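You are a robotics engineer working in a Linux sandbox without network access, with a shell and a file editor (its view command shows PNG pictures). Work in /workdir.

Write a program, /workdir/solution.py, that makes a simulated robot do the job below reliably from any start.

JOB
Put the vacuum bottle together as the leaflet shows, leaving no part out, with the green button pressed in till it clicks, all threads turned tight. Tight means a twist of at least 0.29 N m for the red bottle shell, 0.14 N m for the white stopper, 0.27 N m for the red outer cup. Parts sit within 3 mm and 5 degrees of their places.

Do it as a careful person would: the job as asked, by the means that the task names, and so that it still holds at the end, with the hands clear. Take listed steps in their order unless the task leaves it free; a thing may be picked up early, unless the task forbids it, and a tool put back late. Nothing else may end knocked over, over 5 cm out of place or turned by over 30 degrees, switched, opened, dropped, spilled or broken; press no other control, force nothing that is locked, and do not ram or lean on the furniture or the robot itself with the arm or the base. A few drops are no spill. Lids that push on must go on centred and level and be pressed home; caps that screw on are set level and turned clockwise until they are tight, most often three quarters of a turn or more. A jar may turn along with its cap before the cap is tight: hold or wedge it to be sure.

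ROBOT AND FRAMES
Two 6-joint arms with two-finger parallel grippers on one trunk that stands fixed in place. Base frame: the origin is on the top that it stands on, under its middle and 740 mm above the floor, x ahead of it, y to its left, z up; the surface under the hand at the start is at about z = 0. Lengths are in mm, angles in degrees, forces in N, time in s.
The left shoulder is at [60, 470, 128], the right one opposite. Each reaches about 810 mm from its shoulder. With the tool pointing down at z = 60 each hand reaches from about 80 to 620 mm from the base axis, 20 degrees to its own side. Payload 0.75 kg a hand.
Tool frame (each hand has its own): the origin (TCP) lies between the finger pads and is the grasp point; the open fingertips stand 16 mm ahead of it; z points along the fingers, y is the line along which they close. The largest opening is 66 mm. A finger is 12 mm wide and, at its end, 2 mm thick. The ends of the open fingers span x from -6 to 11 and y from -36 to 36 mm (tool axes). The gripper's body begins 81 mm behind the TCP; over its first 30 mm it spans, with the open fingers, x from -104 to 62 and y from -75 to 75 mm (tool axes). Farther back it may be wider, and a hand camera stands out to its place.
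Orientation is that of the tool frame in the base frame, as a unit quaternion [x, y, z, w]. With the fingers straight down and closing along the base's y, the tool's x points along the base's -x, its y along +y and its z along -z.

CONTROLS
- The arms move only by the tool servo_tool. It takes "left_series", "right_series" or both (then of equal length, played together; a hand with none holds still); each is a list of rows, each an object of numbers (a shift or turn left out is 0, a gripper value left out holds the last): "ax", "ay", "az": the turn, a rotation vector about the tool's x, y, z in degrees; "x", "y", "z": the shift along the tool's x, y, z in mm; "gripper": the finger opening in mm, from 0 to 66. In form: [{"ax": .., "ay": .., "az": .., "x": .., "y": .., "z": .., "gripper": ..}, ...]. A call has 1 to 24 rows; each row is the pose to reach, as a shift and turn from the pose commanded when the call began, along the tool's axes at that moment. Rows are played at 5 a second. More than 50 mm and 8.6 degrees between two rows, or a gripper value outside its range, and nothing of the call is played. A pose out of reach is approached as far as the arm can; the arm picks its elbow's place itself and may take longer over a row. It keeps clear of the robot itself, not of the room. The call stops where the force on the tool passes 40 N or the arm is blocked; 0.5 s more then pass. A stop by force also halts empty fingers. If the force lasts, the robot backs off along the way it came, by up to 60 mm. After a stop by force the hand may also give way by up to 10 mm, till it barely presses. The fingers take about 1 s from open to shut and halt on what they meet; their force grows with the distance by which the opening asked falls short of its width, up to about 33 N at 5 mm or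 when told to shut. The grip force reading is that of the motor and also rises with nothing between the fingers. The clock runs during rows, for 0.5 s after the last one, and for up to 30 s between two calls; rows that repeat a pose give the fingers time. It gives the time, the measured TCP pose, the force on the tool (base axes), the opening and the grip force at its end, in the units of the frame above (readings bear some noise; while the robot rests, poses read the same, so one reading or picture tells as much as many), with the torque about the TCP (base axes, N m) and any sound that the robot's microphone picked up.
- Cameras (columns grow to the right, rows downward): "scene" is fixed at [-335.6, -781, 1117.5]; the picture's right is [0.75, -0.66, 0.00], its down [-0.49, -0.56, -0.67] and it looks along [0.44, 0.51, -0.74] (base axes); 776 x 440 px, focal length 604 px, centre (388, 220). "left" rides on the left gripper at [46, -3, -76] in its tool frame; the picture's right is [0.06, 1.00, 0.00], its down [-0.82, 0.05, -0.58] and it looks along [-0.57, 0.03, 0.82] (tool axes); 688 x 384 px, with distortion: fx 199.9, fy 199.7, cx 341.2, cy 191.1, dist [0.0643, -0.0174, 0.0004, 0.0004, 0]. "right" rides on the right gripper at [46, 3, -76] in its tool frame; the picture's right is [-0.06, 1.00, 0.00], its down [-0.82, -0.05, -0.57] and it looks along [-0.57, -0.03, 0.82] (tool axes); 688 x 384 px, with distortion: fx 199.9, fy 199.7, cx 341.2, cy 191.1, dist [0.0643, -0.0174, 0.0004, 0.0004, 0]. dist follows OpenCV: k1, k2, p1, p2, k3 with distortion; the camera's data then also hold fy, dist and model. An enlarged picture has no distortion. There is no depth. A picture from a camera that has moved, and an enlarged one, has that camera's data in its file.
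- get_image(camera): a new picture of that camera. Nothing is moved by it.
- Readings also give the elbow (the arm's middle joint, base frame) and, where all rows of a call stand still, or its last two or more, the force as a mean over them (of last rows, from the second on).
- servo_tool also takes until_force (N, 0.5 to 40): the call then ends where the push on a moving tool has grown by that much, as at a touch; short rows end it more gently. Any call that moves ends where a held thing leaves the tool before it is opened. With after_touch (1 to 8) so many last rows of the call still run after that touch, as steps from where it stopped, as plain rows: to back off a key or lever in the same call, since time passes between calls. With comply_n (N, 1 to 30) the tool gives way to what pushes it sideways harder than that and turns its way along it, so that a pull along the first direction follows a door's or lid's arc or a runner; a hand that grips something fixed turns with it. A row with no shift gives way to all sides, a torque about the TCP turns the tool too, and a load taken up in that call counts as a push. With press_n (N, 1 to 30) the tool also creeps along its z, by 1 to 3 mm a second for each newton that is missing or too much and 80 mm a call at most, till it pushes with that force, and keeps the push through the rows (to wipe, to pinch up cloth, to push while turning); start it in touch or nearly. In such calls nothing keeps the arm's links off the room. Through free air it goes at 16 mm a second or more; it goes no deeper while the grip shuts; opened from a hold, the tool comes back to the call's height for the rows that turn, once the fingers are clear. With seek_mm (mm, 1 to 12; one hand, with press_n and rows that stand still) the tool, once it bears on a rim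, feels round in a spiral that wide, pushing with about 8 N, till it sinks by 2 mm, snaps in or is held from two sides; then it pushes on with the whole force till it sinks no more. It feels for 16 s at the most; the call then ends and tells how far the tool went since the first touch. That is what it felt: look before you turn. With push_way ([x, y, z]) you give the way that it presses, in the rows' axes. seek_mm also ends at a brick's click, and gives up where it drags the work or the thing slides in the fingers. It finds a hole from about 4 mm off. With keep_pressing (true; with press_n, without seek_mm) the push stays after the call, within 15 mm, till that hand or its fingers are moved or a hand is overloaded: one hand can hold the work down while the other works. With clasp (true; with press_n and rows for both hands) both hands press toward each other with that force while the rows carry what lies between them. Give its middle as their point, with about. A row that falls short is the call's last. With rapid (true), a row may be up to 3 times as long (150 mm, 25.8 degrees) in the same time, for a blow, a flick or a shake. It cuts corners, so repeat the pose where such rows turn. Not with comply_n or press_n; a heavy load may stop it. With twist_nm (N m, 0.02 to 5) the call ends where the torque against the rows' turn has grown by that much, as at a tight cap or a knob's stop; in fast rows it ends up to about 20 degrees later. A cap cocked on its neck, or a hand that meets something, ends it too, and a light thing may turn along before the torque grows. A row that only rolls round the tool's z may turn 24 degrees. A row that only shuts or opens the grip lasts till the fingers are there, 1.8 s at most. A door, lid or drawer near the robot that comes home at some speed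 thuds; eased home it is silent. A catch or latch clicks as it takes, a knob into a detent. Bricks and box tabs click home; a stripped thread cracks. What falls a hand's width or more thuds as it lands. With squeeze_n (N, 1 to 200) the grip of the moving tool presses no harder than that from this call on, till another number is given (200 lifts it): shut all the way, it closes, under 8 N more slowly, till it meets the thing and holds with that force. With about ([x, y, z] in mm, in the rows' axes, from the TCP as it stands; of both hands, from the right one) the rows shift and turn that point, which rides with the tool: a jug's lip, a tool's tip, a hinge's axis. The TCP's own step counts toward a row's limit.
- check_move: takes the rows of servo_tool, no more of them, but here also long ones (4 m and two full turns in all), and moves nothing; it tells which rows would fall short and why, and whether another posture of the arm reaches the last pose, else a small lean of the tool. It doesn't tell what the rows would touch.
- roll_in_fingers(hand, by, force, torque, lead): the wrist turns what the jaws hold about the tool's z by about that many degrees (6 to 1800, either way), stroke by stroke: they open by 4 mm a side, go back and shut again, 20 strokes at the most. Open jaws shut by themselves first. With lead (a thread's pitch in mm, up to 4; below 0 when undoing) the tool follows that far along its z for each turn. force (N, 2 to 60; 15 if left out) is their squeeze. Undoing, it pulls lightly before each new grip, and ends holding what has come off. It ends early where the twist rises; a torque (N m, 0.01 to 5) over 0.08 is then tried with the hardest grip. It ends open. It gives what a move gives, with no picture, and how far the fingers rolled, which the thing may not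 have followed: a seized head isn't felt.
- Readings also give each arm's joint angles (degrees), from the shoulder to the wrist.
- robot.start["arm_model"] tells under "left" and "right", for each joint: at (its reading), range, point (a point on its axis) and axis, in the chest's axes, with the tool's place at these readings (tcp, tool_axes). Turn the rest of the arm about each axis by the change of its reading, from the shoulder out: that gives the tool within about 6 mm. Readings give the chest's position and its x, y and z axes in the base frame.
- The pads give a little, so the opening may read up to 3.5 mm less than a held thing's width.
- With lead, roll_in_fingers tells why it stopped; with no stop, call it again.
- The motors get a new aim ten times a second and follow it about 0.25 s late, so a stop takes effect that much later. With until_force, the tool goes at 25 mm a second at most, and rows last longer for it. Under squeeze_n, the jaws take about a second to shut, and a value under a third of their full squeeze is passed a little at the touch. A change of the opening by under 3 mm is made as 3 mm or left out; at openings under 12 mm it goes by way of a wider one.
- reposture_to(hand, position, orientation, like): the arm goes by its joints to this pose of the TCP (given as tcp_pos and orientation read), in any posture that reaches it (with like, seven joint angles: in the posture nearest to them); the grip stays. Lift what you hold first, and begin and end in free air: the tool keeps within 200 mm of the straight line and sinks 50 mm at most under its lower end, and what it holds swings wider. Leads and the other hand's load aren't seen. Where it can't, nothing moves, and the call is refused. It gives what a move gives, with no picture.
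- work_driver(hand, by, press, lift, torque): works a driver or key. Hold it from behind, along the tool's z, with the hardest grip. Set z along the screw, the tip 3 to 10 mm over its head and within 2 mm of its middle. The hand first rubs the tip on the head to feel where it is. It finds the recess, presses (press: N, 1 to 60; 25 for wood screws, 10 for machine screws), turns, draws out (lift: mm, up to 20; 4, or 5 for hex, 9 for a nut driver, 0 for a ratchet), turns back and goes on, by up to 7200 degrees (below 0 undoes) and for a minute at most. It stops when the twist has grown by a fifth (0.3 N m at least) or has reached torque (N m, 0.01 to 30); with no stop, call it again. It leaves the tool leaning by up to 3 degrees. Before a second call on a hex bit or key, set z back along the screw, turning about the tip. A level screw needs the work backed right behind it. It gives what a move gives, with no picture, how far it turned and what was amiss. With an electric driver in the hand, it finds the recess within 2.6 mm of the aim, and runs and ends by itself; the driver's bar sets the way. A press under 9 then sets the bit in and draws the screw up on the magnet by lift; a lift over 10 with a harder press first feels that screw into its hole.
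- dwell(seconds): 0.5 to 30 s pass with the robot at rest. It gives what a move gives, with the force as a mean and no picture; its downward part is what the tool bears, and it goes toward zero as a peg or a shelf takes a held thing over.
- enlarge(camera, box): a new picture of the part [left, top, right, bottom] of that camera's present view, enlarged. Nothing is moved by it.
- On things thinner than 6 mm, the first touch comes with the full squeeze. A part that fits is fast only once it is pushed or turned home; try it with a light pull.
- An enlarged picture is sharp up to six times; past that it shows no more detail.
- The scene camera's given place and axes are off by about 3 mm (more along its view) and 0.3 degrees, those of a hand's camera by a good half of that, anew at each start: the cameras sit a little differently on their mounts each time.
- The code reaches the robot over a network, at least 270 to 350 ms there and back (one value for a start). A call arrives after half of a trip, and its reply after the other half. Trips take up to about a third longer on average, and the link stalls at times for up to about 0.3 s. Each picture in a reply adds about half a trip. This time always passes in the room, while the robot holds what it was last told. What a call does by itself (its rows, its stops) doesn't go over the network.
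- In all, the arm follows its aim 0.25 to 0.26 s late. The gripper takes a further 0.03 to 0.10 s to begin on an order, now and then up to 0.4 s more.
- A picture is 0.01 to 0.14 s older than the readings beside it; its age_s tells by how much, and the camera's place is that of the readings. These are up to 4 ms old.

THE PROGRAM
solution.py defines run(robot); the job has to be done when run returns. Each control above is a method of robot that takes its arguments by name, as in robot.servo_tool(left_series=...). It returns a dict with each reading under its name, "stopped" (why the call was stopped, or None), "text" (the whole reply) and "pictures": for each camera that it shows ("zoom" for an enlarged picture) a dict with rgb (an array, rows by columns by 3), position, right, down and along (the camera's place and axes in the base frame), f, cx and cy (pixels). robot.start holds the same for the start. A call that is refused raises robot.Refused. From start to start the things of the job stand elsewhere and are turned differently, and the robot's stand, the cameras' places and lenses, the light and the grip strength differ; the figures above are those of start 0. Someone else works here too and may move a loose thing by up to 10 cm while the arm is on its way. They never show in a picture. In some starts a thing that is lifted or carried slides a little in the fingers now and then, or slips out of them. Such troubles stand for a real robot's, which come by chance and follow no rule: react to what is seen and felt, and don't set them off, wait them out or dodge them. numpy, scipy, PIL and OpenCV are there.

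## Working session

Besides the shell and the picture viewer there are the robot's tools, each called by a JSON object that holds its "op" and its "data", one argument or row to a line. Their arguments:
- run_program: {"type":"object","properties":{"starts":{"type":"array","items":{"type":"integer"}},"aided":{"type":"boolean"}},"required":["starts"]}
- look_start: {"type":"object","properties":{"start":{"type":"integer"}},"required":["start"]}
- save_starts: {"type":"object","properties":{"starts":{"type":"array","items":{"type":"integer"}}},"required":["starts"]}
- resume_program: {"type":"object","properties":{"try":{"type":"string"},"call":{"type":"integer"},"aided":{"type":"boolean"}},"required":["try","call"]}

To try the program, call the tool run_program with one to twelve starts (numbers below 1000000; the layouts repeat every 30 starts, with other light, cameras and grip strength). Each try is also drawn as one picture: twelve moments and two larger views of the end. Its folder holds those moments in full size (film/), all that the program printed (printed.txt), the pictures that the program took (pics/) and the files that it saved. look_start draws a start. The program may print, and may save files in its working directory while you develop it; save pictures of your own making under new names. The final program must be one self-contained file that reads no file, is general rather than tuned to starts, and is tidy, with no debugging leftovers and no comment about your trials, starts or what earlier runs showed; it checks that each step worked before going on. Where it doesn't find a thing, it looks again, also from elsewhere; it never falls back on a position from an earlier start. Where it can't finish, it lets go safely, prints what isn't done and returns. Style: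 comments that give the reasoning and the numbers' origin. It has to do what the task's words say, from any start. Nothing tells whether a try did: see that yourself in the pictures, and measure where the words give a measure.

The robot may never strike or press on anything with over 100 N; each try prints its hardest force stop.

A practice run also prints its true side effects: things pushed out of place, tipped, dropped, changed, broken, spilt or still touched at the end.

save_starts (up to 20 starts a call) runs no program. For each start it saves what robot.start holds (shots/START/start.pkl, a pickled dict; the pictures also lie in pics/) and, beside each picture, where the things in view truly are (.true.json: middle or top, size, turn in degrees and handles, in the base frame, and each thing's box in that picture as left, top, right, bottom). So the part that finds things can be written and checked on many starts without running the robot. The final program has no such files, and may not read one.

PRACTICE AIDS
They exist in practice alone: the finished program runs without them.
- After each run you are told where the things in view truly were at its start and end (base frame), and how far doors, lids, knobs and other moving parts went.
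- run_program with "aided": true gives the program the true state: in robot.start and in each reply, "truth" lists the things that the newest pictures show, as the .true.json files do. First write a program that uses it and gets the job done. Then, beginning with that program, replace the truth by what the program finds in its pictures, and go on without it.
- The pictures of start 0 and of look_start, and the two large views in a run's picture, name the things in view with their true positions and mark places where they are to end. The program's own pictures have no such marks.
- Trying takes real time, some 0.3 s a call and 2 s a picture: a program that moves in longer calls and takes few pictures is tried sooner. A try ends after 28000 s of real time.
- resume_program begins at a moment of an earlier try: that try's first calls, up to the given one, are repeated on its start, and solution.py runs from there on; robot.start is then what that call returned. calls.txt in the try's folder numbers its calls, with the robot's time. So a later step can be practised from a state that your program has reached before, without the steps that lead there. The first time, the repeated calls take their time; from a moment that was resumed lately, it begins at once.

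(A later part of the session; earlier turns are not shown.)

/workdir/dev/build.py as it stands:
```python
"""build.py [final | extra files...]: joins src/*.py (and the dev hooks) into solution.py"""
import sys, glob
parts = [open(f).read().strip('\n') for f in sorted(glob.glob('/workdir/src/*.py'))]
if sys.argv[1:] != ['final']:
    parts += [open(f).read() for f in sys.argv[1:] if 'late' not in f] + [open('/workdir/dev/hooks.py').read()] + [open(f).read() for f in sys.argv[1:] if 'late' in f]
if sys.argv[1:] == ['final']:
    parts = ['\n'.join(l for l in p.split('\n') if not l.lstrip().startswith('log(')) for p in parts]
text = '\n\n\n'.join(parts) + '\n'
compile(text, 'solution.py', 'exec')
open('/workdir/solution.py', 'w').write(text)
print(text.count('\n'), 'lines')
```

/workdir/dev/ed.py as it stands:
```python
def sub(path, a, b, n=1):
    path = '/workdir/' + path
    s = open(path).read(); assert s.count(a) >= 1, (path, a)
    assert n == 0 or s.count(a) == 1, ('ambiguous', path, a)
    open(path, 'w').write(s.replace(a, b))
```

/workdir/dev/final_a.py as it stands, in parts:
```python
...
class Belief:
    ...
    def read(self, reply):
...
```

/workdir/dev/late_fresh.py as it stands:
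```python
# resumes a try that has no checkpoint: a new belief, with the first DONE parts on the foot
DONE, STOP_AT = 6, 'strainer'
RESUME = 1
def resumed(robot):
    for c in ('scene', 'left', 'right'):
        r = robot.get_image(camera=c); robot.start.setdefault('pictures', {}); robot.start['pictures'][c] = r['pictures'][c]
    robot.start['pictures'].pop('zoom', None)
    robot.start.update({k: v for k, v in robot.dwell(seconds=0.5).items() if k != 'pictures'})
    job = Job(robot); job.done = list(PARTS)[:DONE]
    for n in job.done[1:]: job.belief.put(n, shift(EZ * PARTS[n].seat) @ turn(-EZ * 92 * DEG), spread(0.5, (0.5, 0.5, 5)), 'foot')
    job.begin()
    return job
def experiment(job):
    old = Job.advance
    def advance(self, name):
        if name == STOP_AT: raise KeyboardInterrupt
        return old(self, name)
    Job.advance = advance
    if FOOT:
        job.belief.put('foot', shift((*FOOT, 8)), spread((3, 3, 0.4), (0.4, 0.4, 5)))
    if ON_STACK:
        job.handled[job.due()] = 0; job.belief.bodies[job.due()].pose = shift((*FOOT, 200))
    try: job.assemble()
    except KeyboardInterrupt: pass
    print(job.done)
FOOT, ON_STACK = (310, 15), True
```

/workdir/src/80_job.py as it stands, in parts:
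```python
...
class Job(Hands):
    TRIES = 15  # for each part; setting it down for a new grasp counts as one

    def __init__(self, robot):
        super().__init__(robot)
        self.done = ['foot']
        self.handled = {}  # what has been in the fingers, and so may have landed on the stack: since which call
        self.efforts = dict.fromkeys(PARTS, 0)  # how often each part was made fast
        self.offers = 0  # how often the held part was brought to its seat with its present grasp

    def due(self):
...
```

```bash
cd /workdir && cat src/70_eyes.py && cat dev/lib.py | head -80
```

```text
# ---------------------------------------------------------------------------------------------
# Looking.

class Eyes:
    NUDGED = spread((8, 8, 1), (2, 2, 12))
    SLID = spread(4, (5, 7, 5))  # about the finger pads

    def __init__(self, arms, belief):
        self.arms, self.belief = arms, belief
        self.lenses = {camera: View(camera + ' camera', picture)
                       for camera, picture in arms.robot.start['pictures'].items()}
        self.leads = {}  # by how much each part's way of resting has beaten another
        for lens in self.lenses.values():
            lens.gain = white_balance(belief, lens)

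    def picture(self, camera, points=None, magnify=6):
        """A picture without distortion that frames some points of the room, or the whole view."""
        lens = self.lenses[camera]
        middle, half = lens.size / 2, lens.size / 2
        if points is not None:
            pixels = np.clip(self.pixels(camera, points), 0, lens.size)
            half = half * np.clip(((np.ptp(pixels, axis=0) * 1.1 + 14) / lens.size).max(), 1 / magnify, 1)
            middle = np.clip((pixels.min(0) + pixels.max(0)) / 2, half, lens.size - half)
        frame = np.round(np.r_[middle - half, middle + half]).astype(int).tolist()
        picture = self.arms.call('enlarge', camera=camera, box=frame)['pictures']['zoom']
        if camera in SIDES:
            self.belief.read_camera(camera, picture)
        return View(lens.camera, picture, lens.gain)

    def pixels(self, camera, points):
        lens = self.lenses[camera]
        return lens.project(carry(inverse(self.belief.locate(lens.camera)), points))

    def close_up(self, camera, spot, reach):
        return self.picture(camera, spot + reach * np.r_[np.eye(3), -np.eye(3)])

    def skin(self, *names):
        return skin_of([(PARTS[name], self.belief.locate(name)) for name in names])

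    def missing(self):
        return [name for name in PARTS if not self.belief.bodies[name].known]

    def lost_over_stack(self):
        """The missing parts that were last seen over the bottle: they may have landed on it, and hide its top."""
        foot = self.belief.centre('foot')[:2]
        return [name for name in self.missing() if length(self.belief.centre(name)[:2] - foot) < 70]

    def find_board(self):
        """The board is the landmark by which all cameras are set right."""
        belief, view = self.belief, self.picture('scene')
        belief.put('board', shift(board_place(view, belief.locate(view.camera))), spread((8, 8, 0.3), (0.05, 0.05, 1)))
        if not self.fit(view, 'board'):
            belief.forget('board')
        return belief.knows('board')

    @staticmethod
    def good(name, match, strictness):
        """The liner's and the shell's edges show less well than the others'."""
        return (match.quality > (0.42 if name in TALL else 0.5) + 0.1 * strictness
                and match.share > 0.12 + 0.2 * strictness and match.surprise < 6)

    def fit(self, view, name, strictness=0):
        """Takes in the fit of a body if it is good."""
        match = self.belief.match(view, name)
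        if good := self.good(name, match, strictness):
            self.belief.accept(view, name, match)
        return good

    def refit(self, view, name, mover):
        """Tries a fit again on the chance that the mover was nudged."""
        belief, before = self.belief, self.belief.covariance.copy()
        belief.loosen(mover, self.NUDGED)
        if self.fit(view, name, 1):
            return True
        belief.covariance = before
        return False

    def fit_held(self, view, name):
        """A part that slides in the fingers mostly swings about their closing line. That is tried
        where it fits poorly, and believed if it fits clearly better. The cushion, squeezed oval, only seems to."""
        belief, body = self.belief, self.belief.bodies[name]
        pose, before, match = body.pose, belief.covariance, belief.match(view, name)
        quality = match.quality * (match.surprise < 6)
        options = [(quality + 0.17, pose, before)]
        for angle in range(-60, 61, 10) if quality < 0.45 and match.share > 0.3 and name != 'cushion' else ():
            body.pose, belief.covariance = turn(EY * angle * DEG, PAD) @ pose, before.copy()
            lever = transfer(np.eye(3), carry(body.pose, body.pivot) - PAD)
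            belief.loosen(name, lever @ self.SLID @ lever.T)
            match = belief.match(view, name)
            if self.good(name, match, 0.5):
                options.append((match.quality - abs(angle) / 1000, body.pose, belief.covariance))
        _, body.pose, belief.covariance = max(options, key=lambda option: option[0])
        log('SLID', name, np.array([o[0] for o in options])) if body.pose is not pose else 0
        return self.fit(view, name)

    def orient(self, view, side, margin):
        """Sets a hand's camera right by the whole scene at once, since single edges are easily mistaken while
        its aim is in doubt. A fit has to be better by a margin than what is believed. Returns whether one was."""
        belief, before, options = self.belief, self.belief.covariance, []
        for share in (0, 0.3, 0.5, 0.75, 1):
            belief.covariance = before.copy()
            belief.distrust(side, share)
            options.append((belief.match_scene(view), belief.covariance))
        match, covariance = max(options, key=lambda option: option[0].quality)
        better = match.quality >= max(0.5, options[0][0].quality + margin)
        log('ORIENT', side, better, np.array([option[0].quality for option in options]))
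        belief.covariance = covariance if better else before
        if better:  # it counts for little, as the things in it are fitted one by one afterward
            belief.fuse('board', view.camera, match.pose, match.information / 10, match.gradient / 10)
        return better

    def update(self, view, again=False):
        """Fits all that should show in a view, and forgets what is gone. Returns the names of what was seen."""
        belief, hands = self.belief, [side for side in SIDES if view.camera == side + ' camera']
        if hands and not self.steady(view):
            again = self.orient(view, hands[0], 0)
        sizes = {}  # in pixels
        for name in filter(belief.knows, PARTS):
            centre = carry(inverse(belief.locate(view.camera)), belief.centre(name))
            size = view.focal * PARTS[name].reach / length(centre)
            if view.contains(view.project(centre), -size):
                sizes[name] = size
        # What stands still sets the camera right, before what is held is fitted.
        names = sorted((name for name in sizes if not belief.holder(name)), key=sizes.get, reverse=True)
        seen = [name for name in hands + ['board'] + names if self.fit(view, name)]
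        for name in names:
            if name in seen or not belief.knows(name):
                continue
            share, tint = belief.tint(view, name)
            stack = belief.stack()
            mover = 'foot' if name in stack and not set(stack) & set(seen) else name
            covered = name in stack and set(self.lost_over_stack()) - {'gasket'}  # that is too thin to hide anything
            if share > 0.3 and belief.bodies[mover].parent != 'foot' and self.refit(view, name, mover):
                seen.append(name)
            elif share > 0.5 and sizes[name] > 6 and not covered:
                if hands and not again and sizes[name] > 20:  # the camera's own aim may be what is wrong
                    again = True
                    if self.orient(view, hands[0], 0.07):
                        return self.update(view, again)
                # The liner has no colour of its own, so its edges have to tell; chance fits up to a quarter of them.
                edgeless = mover == 'liner' and sizes[name] > 30 and belief.match(view, name).quality < 0.25
                if (tint < -0.3 or edgeless) and self.steady(view):
                    log('GONE', name, mover, share, tint)
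                    belief.forget(mover)
        return seen + [name for name in sizes if belief.holder(name) and self.fit_held(view, name)]

    def look(self, camera, points=None, magnify=6):
        self.view = self.picture(camera, points, magnify)
        return self.update(self.view)

    def steady(self, view):
        """Whether the camera's own aim is known well enough to tell where things are."""
        return np.trace(self.belief.doubt(view.camera, 'board')[3:, 3:]) < (1.2 * DEG) ** 2

    def adopt(self, view, sighting, lead=0):
        log('FOUND', sighting.name, view.camera, sighting.score, sighting.merit)
        self.belief.put(sighting.name, sighting.guess, sighting.doubt)
        self.belief.accept(view, sighting.name, sighting.match)
        self.leads[sighting.name] = lead

    def search(self, view, names):
        """Looks for some of the missing parts; each find masks its pixels for the next round."""
        found = []
        while self.steady(view) and set(names) & set(self.missing()):
            sightings = Search(self.belief, view).best([name for name in self.missing() if name in names])
            for sighting in sightings:
                if sighting.name not in found:
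                    self.adopt(view, sighting)
                    found.append(sighting.name)
            if not sightings:
                break
        return found

    def examine(self, camera, name):
        """Tries all the ways in which a loose part may rest against a close-up. Returns whether it was seen."""
        belief, centre = self.belief, self.belief.centre(name)
        if not self.lenses[camera].contains(self.pixels(camera, centre)):
            return False
        view = self.close_up(camera, centre, PARTS[name].reach + 12)
        seen = name in self.update(view)
        if not belief.knows(name):
            return bool(self.search(view, [name]))
        if belief.bodies[name].parent is None and name != 'foot' and self.steady(view):
            search = Search(belief, view, [name])
            present = Sighting(search, name, belief.locate(name), spread(2, 3))
            for rival in search.on_table(name)[:1]:
                distance, angle = apart(name, belief.locate(name), rival.pose)
                lead = rival.merit - max(present.merit, 0)  # where two views disagree, the clearer one holds
                if not seen or (distance > 8 or angle > 20 * DEG) and lead > self.leads.get(name, 0):
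                    self.adopt(view, rival, lead * seen)
                    return True
            if not seen and present.match.share > 0.8 and present.match.quality < 0.45:
                log('GONE after close-up', name, present.match.quality)
                belief.forget(name)
        return seen

    def scan(self, camera, points=None):
        """Brings the belief up to date in a view, and closes in on each patch that might be a missing part."""
        view = self.picture(camera, points)
        self.update(view)
        for name in self.search(view, PARTS):
            if self.belief.knows(name):
                self.examine(camera, name)
        for name in self.missing() if self.steady(view) else ():
            for spot in itertools.islice(Search(self.belief, view).patches(name, PARTS[name].height / 2, 0.15), 2):
                if name in self.missing():
                    close = self.close_up(camera, spot, 1.3 * PARTS[name].reach + 25)
                    self.update(close)
                    self.search(close, [name])

    def survey(self):
        """Scans the table with the scene camera, in three overlapping tiles."""
        for middle in (0, -300, 300):
            corners = np.array(list(itertools.product((-260, 220), (middle - 190, middle + 190), [30])))
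            self.scan('scene', carry(self.belief.locate('board'), corners))

    def seek_on_stack(self, camera, name, highest):
        """Looks whether a part that left the fingers came to rest on the stack, up to some height over its seat."""
        belief, part = self.belief, PARTS[name]
        middle = carry(belief.locate('foot'), EZ * (part.seat + (highest + part.height) / 2))
        view = self.close_up(camera, middle, part.reach + highest / 2 + 15)
        self.update(view)
        if not belief.knows('foot'):
            return
        # Guided by the stack it sits true; askew, or cocked on the top, it has to fit clearly better to be believed.
        tight, loose = spread((0.7, 0.7, 5), (1.5, 1.5, 10)), spread((4, 4, 5), (9, 9, 10))
        guesses = [(shift(EZ * height), doubt, bonus) for height in np.arange(0, highest + 5, 10)
                   for doubt, bonus in ((tight, 0.08), (loose, 0))]
        guesses += [(shift(EZ * (highest - 3)) @ turn(axis * 28 * DEG, part.centre), loose, -0.03)
                    for axis in round_about(6)]
        bare = Edges(view, [(PARTS[n], belief.relative(n, view.camera)) for n in belief.stack()], []).pixels
        best = (0,)
        for (pose, doubt, bonus), heading in itertools.product(guesses, ALL_ROUND[::2] if name == 'ring' else [0]):
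            pose = shift(EZ * part.seat) @ pose @ turn(EZ * heading)
            belief.put(name, pose, doubt, 'foot')
            match = belief.match(view, name)
            if match.quality > 0.5 and match.share > 0.25 and match.surprise < 6:
                tint = belief.tint(view, name, match.pose)[1]
                height = (belief.relative(view.camera, 'foot') @ match.pose)[2, 3] - part.seat
                score = match.quality + 0.4 * tint + bonus
                # The shell's neck is much like the strainer: only edges that the bare stack lacks speak for a part.
                own = match.weights * (length(match.edges.pixels[:, None] - bare) > 3.5).all(1)
                if tint > 0.25 and height > -4 and match.support @ own > 0.5 * own.sum() and score > best[0]:
                    best = (score, pose, doubt)
        log('ON STACK?', name, best[0])
        if best[0]:
            belief.put(name, *best[1:], 'foot')
        if not (best[0] and self.fit(view, name)):
            belief.forget(name)
import sys,glob,pickle,json,os
os.environ['OPENBLAS_NUM_THREADS']='1'
from PIL import Image
src='\n\n'.join(open(f).read() for f in sorted(glob.glob('/workdir/src/*.py')))+'\n'+open('/workdir/dev/hooks.py').read()
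open('/tmp/libsrc.py','w').write(src);exec(compile(src,'/tmp/libsrc.py','exec'))
Dev.f=sys.stdout;Dev.snap=False
def rundir(k):
    k=str(k);n,_,s=k.partition('_');return sorted(glob.glob(f'/workdir/runs/{int(n):03d}_start{s or "*"}'))[0]
def load_pic(d,n,kind='zoom'):
    calls=[x['n'] for x in pickle.load(open(d+'/data.pkl','rb')) if x['control']=='enlarge'];fs=sorted(glob.glob(d+'/pics/*_zoom.png'),key=lambda f:int(os.path.basename(f).split('_')[0]))
    f=fs[len(fs)-len(calls)+calls.index(n)];j=json.load(open(f[:-3]+'json'));j['rgb']=np.array(Image.open(f).convert('RGB'));return j
_B=None
def snapshot(k,n):
    global _B
    d=rundir(k);s=pickle.load(open(f'{d}/s{n:03d}.pkl','rb'))
    b=Belief(pickle.load(open('/workdir/shots/0/start.pkl','rb')) if _B is None else _B)
    if _B is None: _B=pickle.load(open('/workdir/shots/0/start.pkl','rb'))
    restore(b,s['state']);Dev.fresh=s['truth'];Dev.truth.update(s['truth'])
    return b,View(s['camera'],load_pic(d,n))
def crop(view,pieces,size=760,dots=True,gamma=.7):
    e=Edges(view,pieces,[]);lo,hi=e.pixels.min(0)-12,e.pixels.max(0)+12;c=(lo+hi)/2;s=size/(hi-lo).max();W=int(min(size,(hi-lo)[0]*s+20))
    M=np.array([[s,0,W/2-s*c[0]],[0,s,size/2-s*c[1]]])
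    im=cv2.warpAffine((255*(view.rgb/255.)**gamma).astype(np.uint8),M,(W,size),flags=cv2.INTER_CUBIC)
    if dots:
        for u in (e.pixels-c)*s+[W/2,size/2]: cv2.circle(im,tuple((u*16).astype(int)),14,(0,255,255),-1,cv2.LINE_AA,4)
    return im
def row(ims,out='/tmp/a.png'): cv2.imwrite(out,np.hstack(ims)[...,::-1])
```

```bash
cd /workdir && sed -i "s/^DONE, STOP_AT = .*/DONE, STOP_AT = 7, 'stopper'/; s/^FOOT, ON_STACK = .*/FOOT, ON_STACK = (308, -42), False/" dev/late_fresh.py && python3 dev/build.py dev/late_fresh.py && d=$(ls -d runs/050_start3009) && sed -n '640,665p' $d/calls.txt | cut -c1-150; wc -l $d/calls.txt; cat $d/printed.txt | head -40; sed -n 288,345p src/80_job.py
```

```text
2683 lines
640 1062.3 s servo_tool
641 1062.6 s enlarge
642 1064.3 s servo_tool
643 1065.6 s servo_tool
644 1066.8 s servo_tool
645 1068.0 s servo_tool
646 1069.3 s servo_tool
647 1069.6 s enlarge
648 1072.0 s servo_tool
649 1073.8 s servo_tool
650 1075.6 s servo_tool
651 1077.4 s servo_tool
652 1077.8 s enlarge
653 1079.5 s servo_tool
654 1081.4 s servo_tool
655 1083.2 s servo_tool
656 1083.5 s enlarge
657 1087.2 s servo_tool
658 1090.2 s servo_tool
659 1090.6 s enlarge
660 1091.3 s enlarge
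661 1092.6 s enlarge
662 1093.6 s enlarge
663 1094.7 s enlarge
664 1095.6 s enlarge
665 1096.7 s enlarge
1095 runs/050_start3009/calls.txt
liner: the arm was stopped on its way
liner: the hand cannot reach that far
shell: twisted with 0.52 N m
strainer: it was not found
strainer: it was not found
strainer: it was not found
strainer: it was not found
strainer: it was not found
strainer: it was not found
strainer: it was not found
strainer: it was not found
strainer: it was not found
strainer: it was not found
Not done: strainer, stopper, button, inner cup, outer cup
        fit, (sideways, height, tilt) = FITS[name], self.misfit(name)
        log('ON SEAT?', name, sideways, height, tilt / DEG)
        return sideways < 5 and height < fit.release + fit.higher and tilt < fit.cocked

    # ----- finding

    def begin(self):
        if not self.eyes.find_board():
            for side in SIDES:
                self.arms.travel(side, [np.r_[0, FOLDED[0][:2], 0, FOLDED[0][2], 0] * DEG])
            if not self.eyes.find_board():
                raise Setback('the board was not found')
        self.parking = {side: self.planner.aside(side) for side in SIDES}
        log('PARKING', [q / DEG for q in self.parking.values()])

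    def find_all(self, name):
        """Brings the belief up to date before a part is fetched; what the scene camera misses, the hands look for."""
        belief, eyes = self.belief, self.eyes

        def scan_stack(camera):
            if belief.knows('foot') and name in self.handled and name in eyes.lost_over_stack():
                eyes.seek_on_stack(camera, name, self.entry(name) - 20)
                if belief.knows(name):
                    self.view_from_aside(name)

        if belief.holder(name):  # the bottle was moved, and mostly it still shows from where the hand is
            eyes.scan(belief.holder(name))
            eyes.survey()
            if not eyes.missing():
                return
        self.park(*SIDES)
        eyes.survey()
        scan_stack('scene')
        for side, yaw, shoulder, elbow, pitch in self.LOOKOUTS:
            if not eyes.missing():
                break
            log('LOOKOUT', side, yaw, eyes.missing())
            with contextlib.suppress(Setback):  # another lookout may do
                self.park(other(side))
                self.go(side, np.array([yaw, shoulder, elbow, 0, pitch, 0]) * DEG, FULL_OPENING)
                eyes.scan(side)
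                scan_stack(side)
        if name in eyes.missing() and name in self.handled and belief.knows('foot'):
            self.view_from_aside(name)
        if not (belief.knows(name) and belief.knows('foot')):
            raise Setback('it was not found')

    def look_closely(self, name):
        """Has a hand look down on a part, from where its ends are best told apart."""
        belief, eyes = self.belief, self.eyes
        side = self.go_and_see(belief.centre(name) + 20 * EZ, (-15, 0), (-30, 15, 30))
        if side and belief.knows(name):
            eyes.leads[name] = 0
            eyes.examine(side, name)
        if side and eyes.missing():
            eyes.scan(side)
        if not (belief.knows(name) and belief.knows('foot')):
            raise Setback('it is no longer where it was')
```

```bash
cd /workdir && python3 - <<'E'
exec(open('/workdir/dev/ed.py').read())
sub('dev/late_fresh.py',"    Job.advance = advance\n","    Job.advance = advance; Job.TRIES = TRIES\n")
open('dev/late_fresh.py','a').write("TRIES = 1\n")
E
python3 dev/build.py dev/late_fresh.py
```

```text
2684 lines
```

{"op": "resume_program", "data": {
  "try": "050_start3009",
  "call": 660,
  "aided": true
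}}

```text
start 3009: the program ran to its end; ended at 1179 s after 57 calls; force stops 0; side effects: none; picture: runs/052_start3009/film.png
truly, at the start (base frame, mm): orange cushion middle [197.0, -102.0, 20.0], turned 30.0 degrees; bottle liner middle [318.0, -210.0, 81.0], turned -90.0 degrees; white gasket middle [229.0, -410.0, 14.0], turned -56.0 degrees; grey bumper ring middle [477.0, -321.0, 23.0], turned -76.0 degrees; yellow carrying ring middle [335.0, 282.0, 12.0], turned 38.0 degrees; tea strainer middle [401.0, -32.0, 30.0], turned -70.0 degrees; cream inner cup middle [487.0, -153.0, 30.0], turned 57.0 degrees; red bottle shell middle [418.0, 125.0, 51.0], turned -99.0 degrees; white stopper middle [220.0, 262.0, 23.0], turned 96.0 degrees; green pouring button middle [294.0, -395.0, 15.0], turned 136.0 degrees; red outer cup middle [380.0, -448.0, 41.0], turned -106.0 degrees; bottle foot middle [308.0, -40.0, 18.0], turned -90.0 degrees; bottle work board middle [363.0, -40.0, 10.0], turned -90.0 degrees; leaflet middle [656.0, -40.0, 133.0], turned -90.0 degrees; yellow teacloth middle [307.0, -604.0, 26.0], its own corners [[311.0, -573.0, 1.0], [401.0, -646.0, 1.0], [336.0, -546.0, 1.0], [192.0, -616.0, 1.0]], 17% lying open
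truly, at the end (base frame, mm): grey bumper ring middle [308.0, -42.0, 31.0], turned -46.0 degrees; yellow carrying ring middle [307.0, -57.0, 155.0], turned -91.0 degrees; tea strainer middle [538.0, -89.0, 20.0], turned 94.0 degrees; cream inner cup middle [487.0, -153.0, 30.0], turned 57.0 degrees; red bottle shell middle [308.0, -42.0, 102.0], turned -52.0 degrees; white stopper middle [220.0, 262.0, 23.0], turned 96.0 degrees; green pouring button middle [294.0, -395.0, 15.0], turned 136.0 degrees; red outer cup middle [380.0, -448.0, 41.0], turned -106.0 degrees; yellow teacloth middle [307.0, -604.0, 26.0], its own corners [[311.0, -573.0, 1.0], [401.0, -646.0, 1.0], [336.0, -546.0, 1.0], [192.0, -616.0, 1.0]], 17% lying open
strainer: it was not found
['foot', 'cushion', 'liner', 'gasket', 'shell', 'bumper', 'ring']
```

```bash
cd /workdir && V=1 dev/L 52_3009 0 200 | cut -c1-170 | head -120; ls runs/052_start3009 | head -80 | tr '\n' ' '
```

```text
[1 0s] PARKING [array([ -5., -35., 120.,   0.,  85.,   0.]), array([-30., -50., 125.,   0.,  90.,   0.])]
[1 0s] STEP strainer 1 
[2 0s] FOUND inner cup scene camera 1.12 49.35
[2 0s] FOUND stopper scene camera 1.18 56.84
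[2 0s] FOUND outer cup scene camera 0.81 21.19
[2 0s] FOUND button scene camera 1.02 38.55
[3 0s] FOUND inner cup scene camera 1.21 123.15
[5 0s] FOUND outer cup scene camera 0.90 57.42
[13 0s] LOOKOUT right 30 ['strainer']
[14 1115s]   . repos r 0 tcp [ 193.9 -544.5  252.1] lag [ 0.03 -0.16 -0.55  0.05 -0.08  0.  ] F [-0.3, 0.1, 1.4] M [0.08, 0.06, 0.07] w 65.50 0.00  stops so far: 5
[15 1118s]   . servo r 12 tcp [ 306.1 -325.3  340.1] lag [-0.43  0.07 -1.27  0.21  0.02 -0.71] F [-1.5, -1.8, -2.4] M [-0.03, 0.07, 0.0] w 65.50 0.00  stops so far: 5
[16 1118s] ORIENT right True [0.72 0.72 0.72 0.73 0.73]
[16 1118s] LOOKOUT right 0 ['strainer']
[17 1122s]   . servo r 6 tcp [ 365.8 -469.1  338.1] lag [-0.24 -0.28 -0.84 -0.14 -0.08  0.15] F [-2.6, -0.1, -3.1] M [0.0, -0.04, 0.06] w 65.50 0.10  stops so far: 5
[20 1122s] LOOKOUT right 60 ['strainer']
[21 1128s]   . servo r 11 tcp [ 224.6 -189.8  341.6] lag [ 0.58 -0.97  0.05 -0.12 -0.1  -0.03] F [1.2, 1.8, 2.3] M [-0.02, 0.03, -0.04] w 65.50 0.00  stops so far: 5
[24 1128s] LOOKOUT right 25 ['strainer']
[25 1134s]   . servo r 10 tcp [ 161.7 -423.5  286.6] lag [ 0.53 -0.26  0.21  0.03  0.01  0.78] F [0.3, 0.9, 2.1] M [0.03, -0.01, -0.01] w 65.50 0.00  stops so far: 5
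[28 1134s] LOOKOUT right 75 ['strainer']
[29 1139s]   . servo r 9 tcp [  88.8 -362.   287. ] lag [ 0.38 -0.12 -0.17 -0.19  0.07 -0.3 ] F [0.5, -0.3, 1.1] M [0.01, 0.01, -0.01] w 65.50 0.10  stops so far: 5
[32 1139s] LOOKOUT right -15 ['strainer']
[33 1146s]   . servo r 14 tcp [ 169.1 -498.1  286.5] lag [-0.93 -0.02 -0.95  0.33 -0.08 -0.33] F [-0.4, 1.6, -1.5] M [0.0, 0.03, 0.03] w 65.50 0.00  stops so far: 5
[36 1146s] LOOKOUT left -40 ['strainer']
[37 1151s]   . servo r 5 tcp [ 188.6 -545.1  250.7] lag [-0.35 -0.3  -0.12  0.09 -0.3   0.14] F [1.1, -0.2, 2.1] M [0.03, 0.04, 0.03] w 65.50 0.00  stops so far: 5
[38 1152s]   . repos l 0 tcp [271.4 463.6 240. ] lag [ 0.07 -0.45 -0.57 -0.01 -0.05 -0.  ] F [0.8, -1.8, -1.3] M [0.0, 0.01, 0.03] w 65.90 0.10  stops so far: 5
[39 1154s]   . servo l 9 tcp [280.8 286.1 339.6] lag [-0.66 -0.33 -1.    0.18 -0.   -0.29] F [-2.2, 2.3, -2.7] M [-0.05, -0.07, 0.08] w 65.90 0.10  stops so far: 5
[40 1154s] ORIENT left True [0.73 0.72 0.73 0.73 0.73]
[40 1154s] LOOKOUT left -10 ['strainer']
[41 1158s]   . servo l 6 tcp [362.  417.1 338.4] lag [ 0.35 -0.49 -0.55 -0.15 -0.23 -0.31] F [-2.4, 0.1, -2.4] M [0.03, -0.03, -0.09] w 65.90 0.00  stops so far: 5
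[42 1158s] LOOKOUT left -65 ['strainer']
[43 1162s]   . servo l 10 tcp [193.5 180.3 338.1] lag [-0.13 -0.34 -1.43  0.07  0.46 -0.06] F [0.9, -2.8, 1.4] M [0.05, -0.02, -0.01] w 65.90 0.10  stops so far: 5
[45 1162s] LOOKOUT left -35 ['strainer']
[46 1168s]   . servo l 9 tcp [152.1 406.5 286.1] lag [ 0.17 -0.31  0.21  0.01  0.14  0.21] F [-0.2, -1.3, 2.3] M [-0.04, -0.03, 0.02] w 65.90 0.10  stops so far: 5
[49 1168s] LOOKOUT left -80 ['strainer']
[50 1173s]   . servo l 8 tcp [ 88.2 362.  285.3] lag [-4.61 -0.2  -0.41 -0.06 -0.08  0.31] F [0.7, 0.1, 0.3] M [-0.05, -0.01, -0.03] w 65.90 0.00 stopped in row 8 (left h
[50 1173s] SETBACK strainer it was not found
[51 1174s]   . repos l 0 tcp [ 88.2 362.1 285.3] lag [-0.01 -0.27 -0.51 -0.01 -0.    0.  ] F [-0.8, -0.1, -0.5] M [-0.02, -0.01, 0.03] w 65.90 0.20  stops so far: 6
[52 1176s]   . servo l 6 tcp [102.6 309.4 300.1] lag [-0.09 -0.11 -1.01 -0.13 -0.23  0.02] F [1.0, 2.3, -2.3] M [0.04, 0.02, -0.02] w 65.90 0.00  the left upper arm leant
[53 1179s]   . servo l 12 tcp [267.6 451.1 238.6] lag [ 0.58 -0.31 -0.04 -0.21 -0.41  0.17] F [1.7, -0.2, 1.2] M [-0.01, 0.04, -0.03] w 65.90 0.00  stops so far: 6
[53 1179s] END cpu 27.60
calls.txt ck_strainer1.pkl data.pkl film film.png log.txt pics printed.txt s002.pkl s003.pkl s004.pkl s005.pkl s006.pkl s007.pkl s008.pkl s009.pkl s010.pkl s011.pkl s012.pkl s013.pkl s016.pkl s018.pkl s019.pkl s020.pkl s022.pkl s023.pkl s024.pkl s026.pkl s027.pkl s028.pkl s030.pkl s031.pkl s032.pkl s034.pkl s035.pkl s036.pkl s040.pkl s042.pkl s044.pkl s045.pkl s047.pkl s048.pkl s049.pkl solution.py v002.jpg v003.jpg v004.jpg v005.jpg v006.jpg v007.jpg v008.jpg v009.jpg v010.jpg v011.jpg v012.jpg v013.jpg v016.jpg v018.jpg v019.jpg v020.jpg v022.jpg v023.jpg v024.jpg v026.jpg v027.jpg v028.jpg v030.jpg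 v031.jpg v032.jpg v034.jpg v035.jpg v036.jpg v040.jpg v042.jpg v044.jpg v045.jpg v047.jpg v048.jpg v049.jpg 
```

```bash
cd /workdir && V=1 dev/L 52_3009 49 54 | cut -c1-600; grep -n "WALL\|MAST" src/*.py; grep -l "leant" runs/*/log.txt | head -30; grep -h "leant" runs/*/log.txt | sed 's/.*w [0-9.]* [0-9.]* //' | cut -c1-250 | sort | uniq -c | head -20
```

```text
[49 1168s] LOOKOUT left -80 ['strainer']
[50 1173s]   . servo l 8 tcp [ 88.2 362.  285.3] lag [-4.61 -0.2  -0.41 -0.06 -0.08  0.31] F [0.7, 0.1, 0.3] M [-0.05, -0.01, -0.03] w 65.90 0.00 stopped in row 8 (left hand): the arm was blocked; the commanded pose is n
[50 1173s] SETBACK strainer it was not found
[51 1174s]   . repos l 0 tcp [ 88.2 362.1 285.3] lag [-0.01 -0.27 -0.51 -0.01 -0.    0.  ] F [-0.8, -0.1, -0.5] M [-0.02, -0.01, 0.03] w 65.90 0.20  stops so far: 6
[52 1176s]   . servo l 6 tcp [102.6 309.4 300.1] lag [-0.09 -0.11 -1.01 -0.13 -0.23  0.02] F [1.0, 2.3, -2.3] M [0.04, 0.02, -0.02] w 65.90 0.00  the left upper arm leant on something, up to 5 N | stops so far: 6
[53 1179s]   . servo l 12 tcp [267.6 451.1 238.6] lag [ 0.58 -0.31 -0.04 -0.21 -0.41  0.17] F [1.7, -0.2, 1.2] M [-0.01, 0.04, -0.03] w 65.90 0.00  stops so far: 6
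[53 1179s] END cpu 27.60
src/20_shapes.py:222:WALL = Shape(box((-900, 900), (680, 900), (0, 1200)), step=500)
src/20_shapes.py:224:MAST = Shape(rod(50, 80), box((-185, -135), (-25, 25), (570, 740)), box((-150, -65), (-65, 65), (635, 745)),
src/50_belief.py:202:        pieces = self.body_pieces(['board', *without]) + [(MAST, np.eye(4))]
src/65_plan.py:79:        pieces = [(LEAFLET, board), (WALL, board), (MAST, np.eye(4))]
runs/030_start60/log.txt
runs/043_start1058/log.txt
runs/043_start1076/log.txt
runs/044_start1009/log.txt
runs/047_start2024/log.txt
runs/047_start2029/log.txt
runs/052_start3009/log.txt
      1  the left upper arm leant on something, up to 4 N | stops so far: 1
      1  the left upper arm leant on something, up to 4 N | stops so far: 2
      1  the left upper arm leant on something, up to 4 N | stops so far: 5
      2  the left upper arm leant on something, up to 5 N | stops so far: 1
      2  the left upper arm leant on something, up to 5 N | stops so far: 2
      2  the left upper arm leant on something, up to 5 N | stops so far: 3
      1  the left upper arm leant on something, up to 5 N | stops so far: 6
      1 stopped in row 4 (left hand): the arm was blocked (upper arm on something outside); the commanded pose is now the measured one the left upper arm leant on something, up to 96 N | hardest press of base, trunk or arm so far: 70 N | stops so far: 1 | st
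      1 stopped in row 7 (left hand): the arm was blocked (upper arm on something outside); the commanded pose is now the measured one the left upper arm leant on something, up to 18 N | stops so far: 1 | stopped in row 7 (left hand): the arm was blocked (up
      1 stopped in row 7 (left hand): the arm was blocked (upper arm on something outside); the commanded pose is now the measured one the left upper arm leant on something, up to 19 N | stops so far: 1 | stopped in row 7 (left hand): the arm was blocked (up
      1 stopped in row 7 (left hand): the arm was blocked (upper arm on something outside); the commanded pose is now the measured one the left upper arm leant on something, up to 20 N | stops so far: 3 | stopped in row 7 (left hand): the arm was blocked (up
      1 stopped in row 7 (left hand): the arm was blocked (upper arm on something outside); the commanded pose is now the measured one the left upper arm leant on something, up to 21 N | hardest press of base, trunk or arm so far: 32 N | stops so far: 5 | st
      1 stopped in row 7 (left hand): the arm was blocked (upper arm on something outside); the commanded pose is now the measured one the left upper arm leant on something, up to 23 N | hardest press of base, trunk or arm so far: 32 N | stops so far: 4 | st
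      1 stopped in row 7 (left hand): the arm was blocked (upper arm on something outside); the commanded pose is now the measured one the left upper arm leant on something, up to 23 N | stops so far: 2 | stopped in row 7 (left hand): the arm was blocked (up
      1 stopped in row 7 (left hand): the arm was blocked (upper arm on something outside); the commanded pose is now the measured one the left upper arm leant on something, up to 29 N | stops so far: 3 | stopped in row 7 (left hand): the arm was blocked (up
      1 stopped in row 7 (left hand): the arm was blocked; the commanded pose is now the measured one the left upper arm leant on something, up to 16 N | stops so far: 2 | stopped in row 7 (left hand): the arm was blocked; the commanded pose is now the measu
      1 stopped in row 7 (left hand): the arm was blocked; the commanded pose is now the measured one the left upper arm leant on something, up to 19 N | stops so far: 2 | stopped in row 7 (left hand): the arm was blocked; the commanded pose is now the measu
      1 stopped in row 7 (left hand): the arm was blocked; the commanded pose is now the measured one the left upper arm leant on something, up to 23 N | stops so far: 1 | stopped in row 7 (left hand): the arm was blocked; the commanded pose is now the measu
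      1 stopped in row 7 (left hand): the arm was blocked; the commanded pose is now the measured one the left upper arm leant on something, up to 41 N | hardest press of base, trunk or arm so far: 32 N | stops so far: 3 | stopped in row 7 (left hand): the a
      1 stopped in row 8 (left hand): the arm was blocked (upper arm on something outside); the commanded pose is now the measured one the left upper arm leant on something, up to 16 N | stops so far: 3 | stopped in row 8 (left hand): the arm was blocked (up
```

```bash
cd /workdir && cat src/65_plan.py; sed -n 195,226p src/20_shapes.py
```

```text
# ---------------------------------------------------------------------------------------------
# Choosing grasps and ways.

class Grip:
    """Where the fingers close on a part: the width there, and the band of heights they may use.

    They close on the part's axis, or on an upright line at some offset from it.
    """

    def __init__(self, width, low, high, offset=(0, 0), dent=0, most_lean=90):
        self.width, self.low, self.high, self.offset = width, low, high, offset
        self.dent, self.most_lean = dent, most_lean
        self.opening = min(FULL_OPENING, width + (10 if 10 < width < 20 else 16))
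        self.shut = width - (dent or 9)  # rubber is only dented, all else gets the full squeeze
        self.least = max(1, width - 5 - 0.6 * dent)  # the opening reads no less with the part in the fingers

    def pose(self, lean, reverse=False):
        """The hand in the part's frame, leaning about its closing line, as far down as the band allows."""
        # The more the fingers cross the axis, the farther they reach past it, where they are wider.
        depth = 3 + np.clip(self.width / 2 - 5, 0, 8) * np.sin(lean) ** 2
        hand = turn(EY * (np.pi + lean)) @ turn(EZ * np.pi * reverse) @ shift((-PAD[0], 0, depth - FINGERTIP[2]))
        corners = np.array([(x + flare * back, 0, 16 - back) for x, flare in ((-1, -0.36), (8.1, 0.2))
                            for back in (0, depth)])
        heights = carry(hand, corners)[:, 2]
        if abs(lean) < 100 * DEG:
            height = min(self.low - heights.min(), self.high - 1)
        else:  # from the underside of a part that stands on its head
            height = max(self.high - 1.5 - heights.max(), self.low - 1)
        return shift((*self.offset, height)) @ hand


GRIPS = {
    'cushion': Grip(58, 14, 24, dent=5),
    'liner': Grip(32.8, 129.5, 143),
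    'gasket': Grip(4.1, 5, 11, (0, 19), most_lean=30),
    'shell': Grip(49.8, 141, 160),
    'bumper': Grip(4, 20, 30, (0, 46), most_lean=60),
    'ring': Grip(34, 1.5, 7, (44, 0)),
    'strainer': Grip(32, 35.5, 43),
    'stopper': Grip(40, 6, 27),
    'button': Grip(18, 6.5, 13),
    'inner cup': Grip(48, 16, 42),
    'outer cup': Grip(59, 24, 62),
}
# The gasket only stays round if it is taken by its wall; where it does not lie flat, it is first taken across.
ACROSS_GASKET = Grip(42, 3, 11, dent=8)
ALL_ROUND = np.arange(0, 360, 15) * DEG
FOLDED = [(-35, 120, 85), (-50, 125, 90), (-10, 100, 85)]  # shoulder, elbow, pitch: the fingers pass over all parts
BACK_OFF = 45  # the hand waits this far back from a grasp
GROUND = [(Shape(box((-900, 900), (-1200, 1200), (-50, 0)), step=900), np.eye(4))]


def leans(sizes):
    return list(dict.fromkeys(sign * size for size in sizes for sign in (1, -1)))


def pressing_pose(point, lean):
    """The hand in a part's frame with the lowest spot of its fingertips on a point."""
    return shift(point) @ turn(EY * (np.pi + lean)) @ shift(4.5 * np.sign(lean) * EX - FINGERTIP)


def strain(joints):
    """How awkward a posture is: a stretched elbow or wrist makes small moves coarse."""
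    if leeway(joints) < 0:
        return np.inf
    return (3 * max(0, 1 - (joints[2] - LOWEST[2]) / (35 * DEG)) ** 2
            + 3 * max(0, 1 - leeway(joints) / (15 * DEG)) ** 2 + 0.2 * joints[3] ** 2 + 0.1 * joints[5] ** 2)


class Planner:
    def __init__(self, belief):
        self.belief = belief
        self.random = np.random.default_rng(0)
        self.misses = []  # where a hand has stood without getting hold of a part: other grasps come first

    def obstacles(self, side, without=(), with_other_arm=True):
        """All but the table, the board and the cloth."""
        board = self.belief.locate('board')
        pieces = [(LEAFLET, board), (WALL, board), (MAST, np.eye(4))]
        pieces += self.belief.body_pieces(['board', *without])
        pieces += self.belief.robot_pieces(other(side))[:None if with_other_arm else 1]
        return pieces

    def floor(self):
        return GROUND + [(BOARD, self.belief.locate('board'))]

    def cloth(self, flattened=0):
        """It fills only a part of its outline, and the fingers may brush its hem."""
        return [(CLOTH, self.belief.locate('board') @ shift((0, -25, -flattened)))]

    def gap(self, side, joints, opening, pieces, load=None):
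        """The least distance of an arm, and of the points it carries, from the pieces and its own pedestal."""
        arm = arm_pieces(side, joints, opening)
        points = skin_of(arm[1:])
        if load is not None:
            points = np.r_[points, carry(arm[2][1], load)]
        return min(clearance(np.r_[skin_of(arm[:1]), points], pieces),
                   clearance(points, [(PEDESTAL, shift(SHOULDER[side]))]))

    def station_cost(self, side, poses, opening, name, part_pose):
        """The cost of a hand's standing at a part (the first pose) and coming by the other poses."""
        postures = [joints_for(side, pose) for pose in poses]
        hand = hand_pieces(poses[0], opening)
        if (clearance(skin_of(hand[1:]), self.floor()) < 0.3 or clearance(skin_of(hand[:1]), self.floor()) < 8
                or clearance(skin_of(hand[:1]), [(PARTS[name], part_pose)]) < 5):
            return np.inf
        on_stack = self.belief.stack()
        placing = length(part_pose[:2, 3] - self.belief.locate('foot')[:2, 3]) < 5
        pieces = self.obstacles(side, [name] + (on_stack if placing else []), False)
        gap = min(self.gap(side, joints, opening, pieces) for joints in postures)
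        if placing:
            stack = [(PARTS[n], self.belief.locate(n)) for n in on_stack if n != name]
            if clearance(skin_of(hand[1:]), stack) < 0.3:
                return np.inf
            gap = min(gap, clearance(skin_of(hand[:1]), stack))
        if gap < 2:
            return np.inf
        # A part that lies on its side rolls off the table at the lightest touch.
        rolling = [(PARTS[n], self.belief.locate(n)) for n in PARTS
                   if n != name and self.belief.knows(n) and abs(self.belief.locate(n)[2, 2]) < 0.5]
        spare = min(self.gap(side, joints, opening, rolling) for joints in postures) if rolling else 70
        cloth = self.gap(side, postures[0], opening, self.cloth())
        risks = [clearance(skin_of(hand[1:]), [(BRINK, self.belief.locate('board'))]) < 0]
        for twist in (twist_between(miss, poses[0]) for miss in self.misses):
            risks.append(length(twist[:3]) < 15 and length(twist[3:]) < 25 * DEG)
        return 30 / min(gap, max(cloth, 6)) + max(0, 6 - cloth) / 5 + 150 / spare - 2.5 + 2 * sum(risks)

    def best_station(self, side, name, base, opening, part_pose, rise):
        """The cheapest way to turn a grasp about the axis of a part that is at part_pose and is
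        lifted or lowered by rise: (cost, hand in the part's frame)."""
        options = []
        for azimuth in [0] if name == 'ring' else ALL_ROUND:
            pose = part_pose @ turn(EZ * azimuth) @ base
            poses = [pose, pose @ shift(-EZ * BACK_OFF), shift(EZ * rise) @ pose]
            postures = np.array([joints_for(side, p) for p in poses])
            if np.ptp(postures, axis=0).max() < 70 * DEG:
                # A closing line that is not level would put one finger under the part.
                options.append((max(map(strain, postures)) + 20 * pose[2, 1] ** 2, poses))
        best = (np.inf, None)
        for cost, poses in sorted(options, key=lambda option: option[0]):
            if cost >= best[0]:
                break
            # Fingertips that would touch the floor keep up to 3 mm higher.
            sunk = np.clip(0.8 - clearance(skin_of(hand_pieces(poses[0], opening)[1:]), self.floor()), 0, 3)
            poses = [shift(EZ * sunk) @ pose for pose in poses]
            cost += 3 * sunk + self.station_cost(side, poses, opening, name, part_pose)
            if cost < best[0]:
                best = (cost, inverse(part_pose) @ poses[0])
        return best

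    def stations(self, name, grip, pose, rise, letting_go=False):
        """best_station() as a function of the way to take a part: (side, lean, reverse)."""
        opening = grip.width + 6 if letting_go else grip.opening
        return functools.cache(lambda side, lean, reverse: self.best_station(
            side, name, grip.pose(lean * DEG, reverse), opening, pose, rise))

    @staticmethod
    def cheapest(grip, take, put, tilt):
        """The best way to take a part that rests at some tilt from one of two stations and put it at
        the other: (cost, side, grasp)."""
        best, inverted = (np.inf, None, None), tilt > 130 * DEG
        sizes = [] if inverted else list(range(0, grip.most_lean + 1, 15))
        # Near the table the hand can lean 50 degrees to the camera's side and 40 to the other: just a quarter turn.
        if tilt > 60 * DEG and not any(grip.offset):
            sizes += [130, 120, 150, 165, 180] if inverted else [105, 120, 130]
        for lean, side, reverse in itertools.product(leans(sizes), SIDES, {False, any(grip.offset)}):
            cost = 0 if inverted else (lean / 30) ** 2
            for station in (take, put):
                if cost < best[0]:
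                    cost += station(side, lean, reverse)[0]
            if cost < best[0]:
                best = (cost, side, take(side, lean, reverse)[1])
        return best

    def resting_places(self, name):
        """Free places on the board to set a part down and take it anew, for each way in which it can rest."""
        board, part = self.belief.locate('board'), PARTS[name]
        others = self.belief.body_pieces(['board', name]) + [(NESTS, board)]
        spots = carry(board, floor_grid((-140, -360), (100, 361), 40).reshape(-1, 3) + EZ * BOARD_TOP)
        room = np.minimum([clearance(spot + np.outer([5, 40], EZ), others) - part.radius for spot in spots], 45)
        wanted = (self.belief.centre(name) + 2 * self.belief.centre('foot')) / 3
        chosen = []
        for spot in spots[np.argsort(length(spots - wanted) - 5 * room)]:
            if len(chosen) < 6 and all(length(spot - taken) > 75 for taken in chosen):
                chosen.append(spot)
        for group in rests(name):
            places = [shift(spot) @ pose for spot in chosen for pose in group[::2]]
            yield [place for place in places if clearance(carry(place, part.skin), others) > 12]

    def aside(self, side):
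        """The resting posture in which an arm hides the least of the board from the scene camera."""
        into = inverse(self.belief.locate('scene camera'))
        spots = carry(into @ self.belief.locate('board'), floor_grid((-220, -450), (200, 451), 30).reshape(-1, 3))
        pieces, options = self.obstacles(side, with_other_arm=False), []
        for yaw, (shoulder, elbow, pitch) in itertools.product(
                (-5, 10, 25) if side == 'left' else (-30, -55, -80, -105, -130), FOLDED):
            joints = np.array([yaw, shoulder, elbow, 0, pitch, 0]) * DEG
            arm = [(shape, into @ pose) for shape, pose in arm_pieces(side, joints, FULL_OPENING)]
            if self.gap(side, joints, FULL_OPENING, pieces) > 35 and clearance(np.zeros((1, 3)), arm) > 60:
                options.append((1 - unhidden(spots, arm).mean() + 0.03 * abs(joints[0]), joints))
        return min(options, key=lambda option: option[0])[1]


class Route:
    """Finds stations in joint space that lead an arm, with what it holds, from where it is to a goal."""

    LEVERS = np.array([550, 550, 450, 250, 300, 110])  # how far each joint moves the hand at the most

    def __init__(self, planner, side, goal, opening):
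        self.belief, self.side, self.random = planner.belief, side, planner.random
        self.start, self.goal, self.held = self.belief.true_joints(side), goal, self.belief.held(side)
        self.load = carry(self.belief.relative(self.held, side), PARTS[self.held].skin[::3]) if self.held else None
        pieces = planner.obstacles(side, [self.held]) + planner.floor()
        for cloth in map(planner.cloth, range(0, 60, 10)):
            if all(planner.gap(side, joints, opening, cloth, self.load) > 3 for joints in (self.start, goal)):
                pieces += cloth
                break
        self.gap = functools.cache(lambda *joints: planner.gap(side, joints, opening, pieces, self.load))
        self.ends = [(carry(tool_pose(side, joints), FINGERTIP), self.gap(*joints)) for joints in (self.start, goal)]
        self.tightest = min(0, leeway(self.start), leeway(goal)) - DEG

    def steps(self, stations, size):
        return np.concatenate([np.linspace(a, b, int(abs(b - a) @ self.LEVERS / size) + 3)[1:]
                               for a, b in zip(stations, stations[1:])])

    def free(self, stations, room):
        def roomy(joints):  # near the ends, a little less room than they have will do
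            tip = carry(tool_pose(self.side, joints), FINGERTIP)
            needed = [min(gap - 1.5, 0.7 * gap) + max(room, 25) * length(tip - end) / 310 for end, gap in self.ends]
            return leeway(joints) > self.tightest and self.gap(*joints) > min(room, *needed)

        return all(map(roomy, self.random.permutation(self.steps(stations, 35))))

    def find(self, room):
        """The stations of a short way with some room to spare, or None."""
        def lifted(joints):
            radius, height = wrist_place(joints)
            return [joints] + [with_wrist_at(joints, r, level) for level in (200, 290, 370, 440) if level > height + 20
                               for r in {radius, np.clip(radius, 220, 300)}]

        # A missing part may stand anywhere, so then the ways that pass 60 mm over its height come first.
        missing = [part.height for name, part in PARTS.items() if not self.belief.knows(name)]
        safe = 150 + max(missing, default=-np.inf) + (PARTS[self.held].height if self.held else 0)

        def cost(stations):
            too_low = any(wrist_place(joints)[1] < safe for joints in stations[1:-1])
            return abs(np.diff(stations, axis=0)).sum(0) @ self.LEVERS + 2000 * too_low

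        tries = sorted(([self.start, a, b, self.goal] for a in lifted(self.start) for b in lifted(self.goal)), key=cost)
        for i in self.random.integers(len(tries), size=80):
            middle = (self.start + self.goal) / 2 + self.random.normal(size=6) * 25 * DEG
            middle = with_wrist_at(middle, *self.random.uniform((130, 250), (420, 440)))
            tries.append(tries[i][:2] + [middle] + tries[i][2:])
        careful = self.held and not missing
        for stations in sorted(tries, key=self.risk) if careful else tries:
            if self.free(stations, room):
                return (self.safer(stations) if careful else stations)[1:]
        return None

    def risk(self, stations):
        """The length of a way, which counts the more where the load is high up or near the board's edge:
        from there it would bounce off the table if it slipped."""
        steps, back = np.r_[stations[:1], self.steps(stations, 130)], inverse(self.belief.locate('board'))
        spots = np.array([carry(back @ tool_pose(self.side, joints), self.load.mean(0)) for joints in steps])
        high = (spots[:, 2] - 150).clip(0) / 100
        outside = (abs(spots[:, :2]) - BOARD_HALF + 50).max(1).clip(0) / 50
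        weights = 1 + high ** 2 + outside ** 2
        return length(np.diff(steps, axis=0) * self.LEVERS) @ (weights[1:] + weights[:-1]) / 2

    def safer(self, stations):
        """Moves the stations about at random, where that lessens the risk and leaves ample room."""
        stations = np.array(stations)
        for _ in range(150):
            i = self.random.integers(1, len(stations) - 1)
            old = stations[i - 1:i + 2]
            between = old[0] + self.random.uniform(0.2, 0.8) * (old[2] - old[0])
            new = old[1] + self.random.uniform(0, 1, 6) ** 3 * (between - old[1]) + self.random.normal(size=6) * 6 * DEG
            if self.risk([old[0], new, old[2]]) < 0.98 * self.risk(old) and self.free([old[0], new, old[2]], 45):
                stations[i] = new
        return list(stations)
        return end @ inverse(start)
    return shift(end[:3, 3] - start[:3, 3]) @ swing(start[:3, 2], end[:3, 2], start[:3, 3])


def assembly(names):
    """Some parts in their seats as one shape in the foot's frame; its colour is that of the largest."""
    if len(names) == 1:
        return PARTS['foot']
    largest = PARTS['shell' if 'shell' in names else 'liner' if 'liner' in names else 'foot']
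    return Part(largest.colour, 0, PARTS['foot'].solids[0].outline,
                *(Turned(PARTS[name].solids[0].outline, EZ * PARTS[name].seat) for name in names if name != 'foot'))


# The work board, with its frame on the table under its middle, and the wooden nests on it.
BOARD_TOP = 8
BOARD_HALF = np.array([185, 450])
BOX_EDGES = [(a, a + bit) for a in range(8) for bit in (1, 2, 4) if not a & bit]
NESTS = Shape(tube(21, 27, 12, (-45, -170, BOARD_TOP)), tube(12.5, 17.5, 12, (85, -100, BOARD_TOP)),
              tube(5, 9, 4, (-65, -385, BOARD_TOP)))
BOARD = Shape(box((-185, 185), (-450, 450), (0, BOARD_TOP), BOX_EDGES), *NESTS.solids)
BRINK = Shape(box((-190, 190), (-455, 455), (0, BOARD_TOP)), step=900)  # a finger this near may catch on the edge

# What stands round the board, in its frame: the leaflet on its stand (which is given 80 mm of play
# to either side), the cloth and the wall.
LEAFLET = Shape(Block([(x, y, z) for y in (-290, 290) for x, z in ((194, 0), (285, 268), (300, 268), (395, 0))]))
CLOTH = Shape(Block(list(itertools.product((-175, 45), (-640, -475), (0, 8)))
                    + list(itertools.product((-160, 25), (-630, -530), (60,)))))
WALL = Shape(box((-900, 900), (680, 900), (0, 1200)), step=500)
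# The mast rises from the base's origin, leans back to a knee and carries a head.
MAST = Shape(rod(50, 80), box((-185, -135), (-25, 25), (570, 740)), box((-150, -65), (-65, 65), (635, 745)),
             Block([(x + lean, y, z) for x in (-25, 25) for y in (-25, 25) for lean, z in ((10, 50), (-162, 572))]),
             step=100)
```

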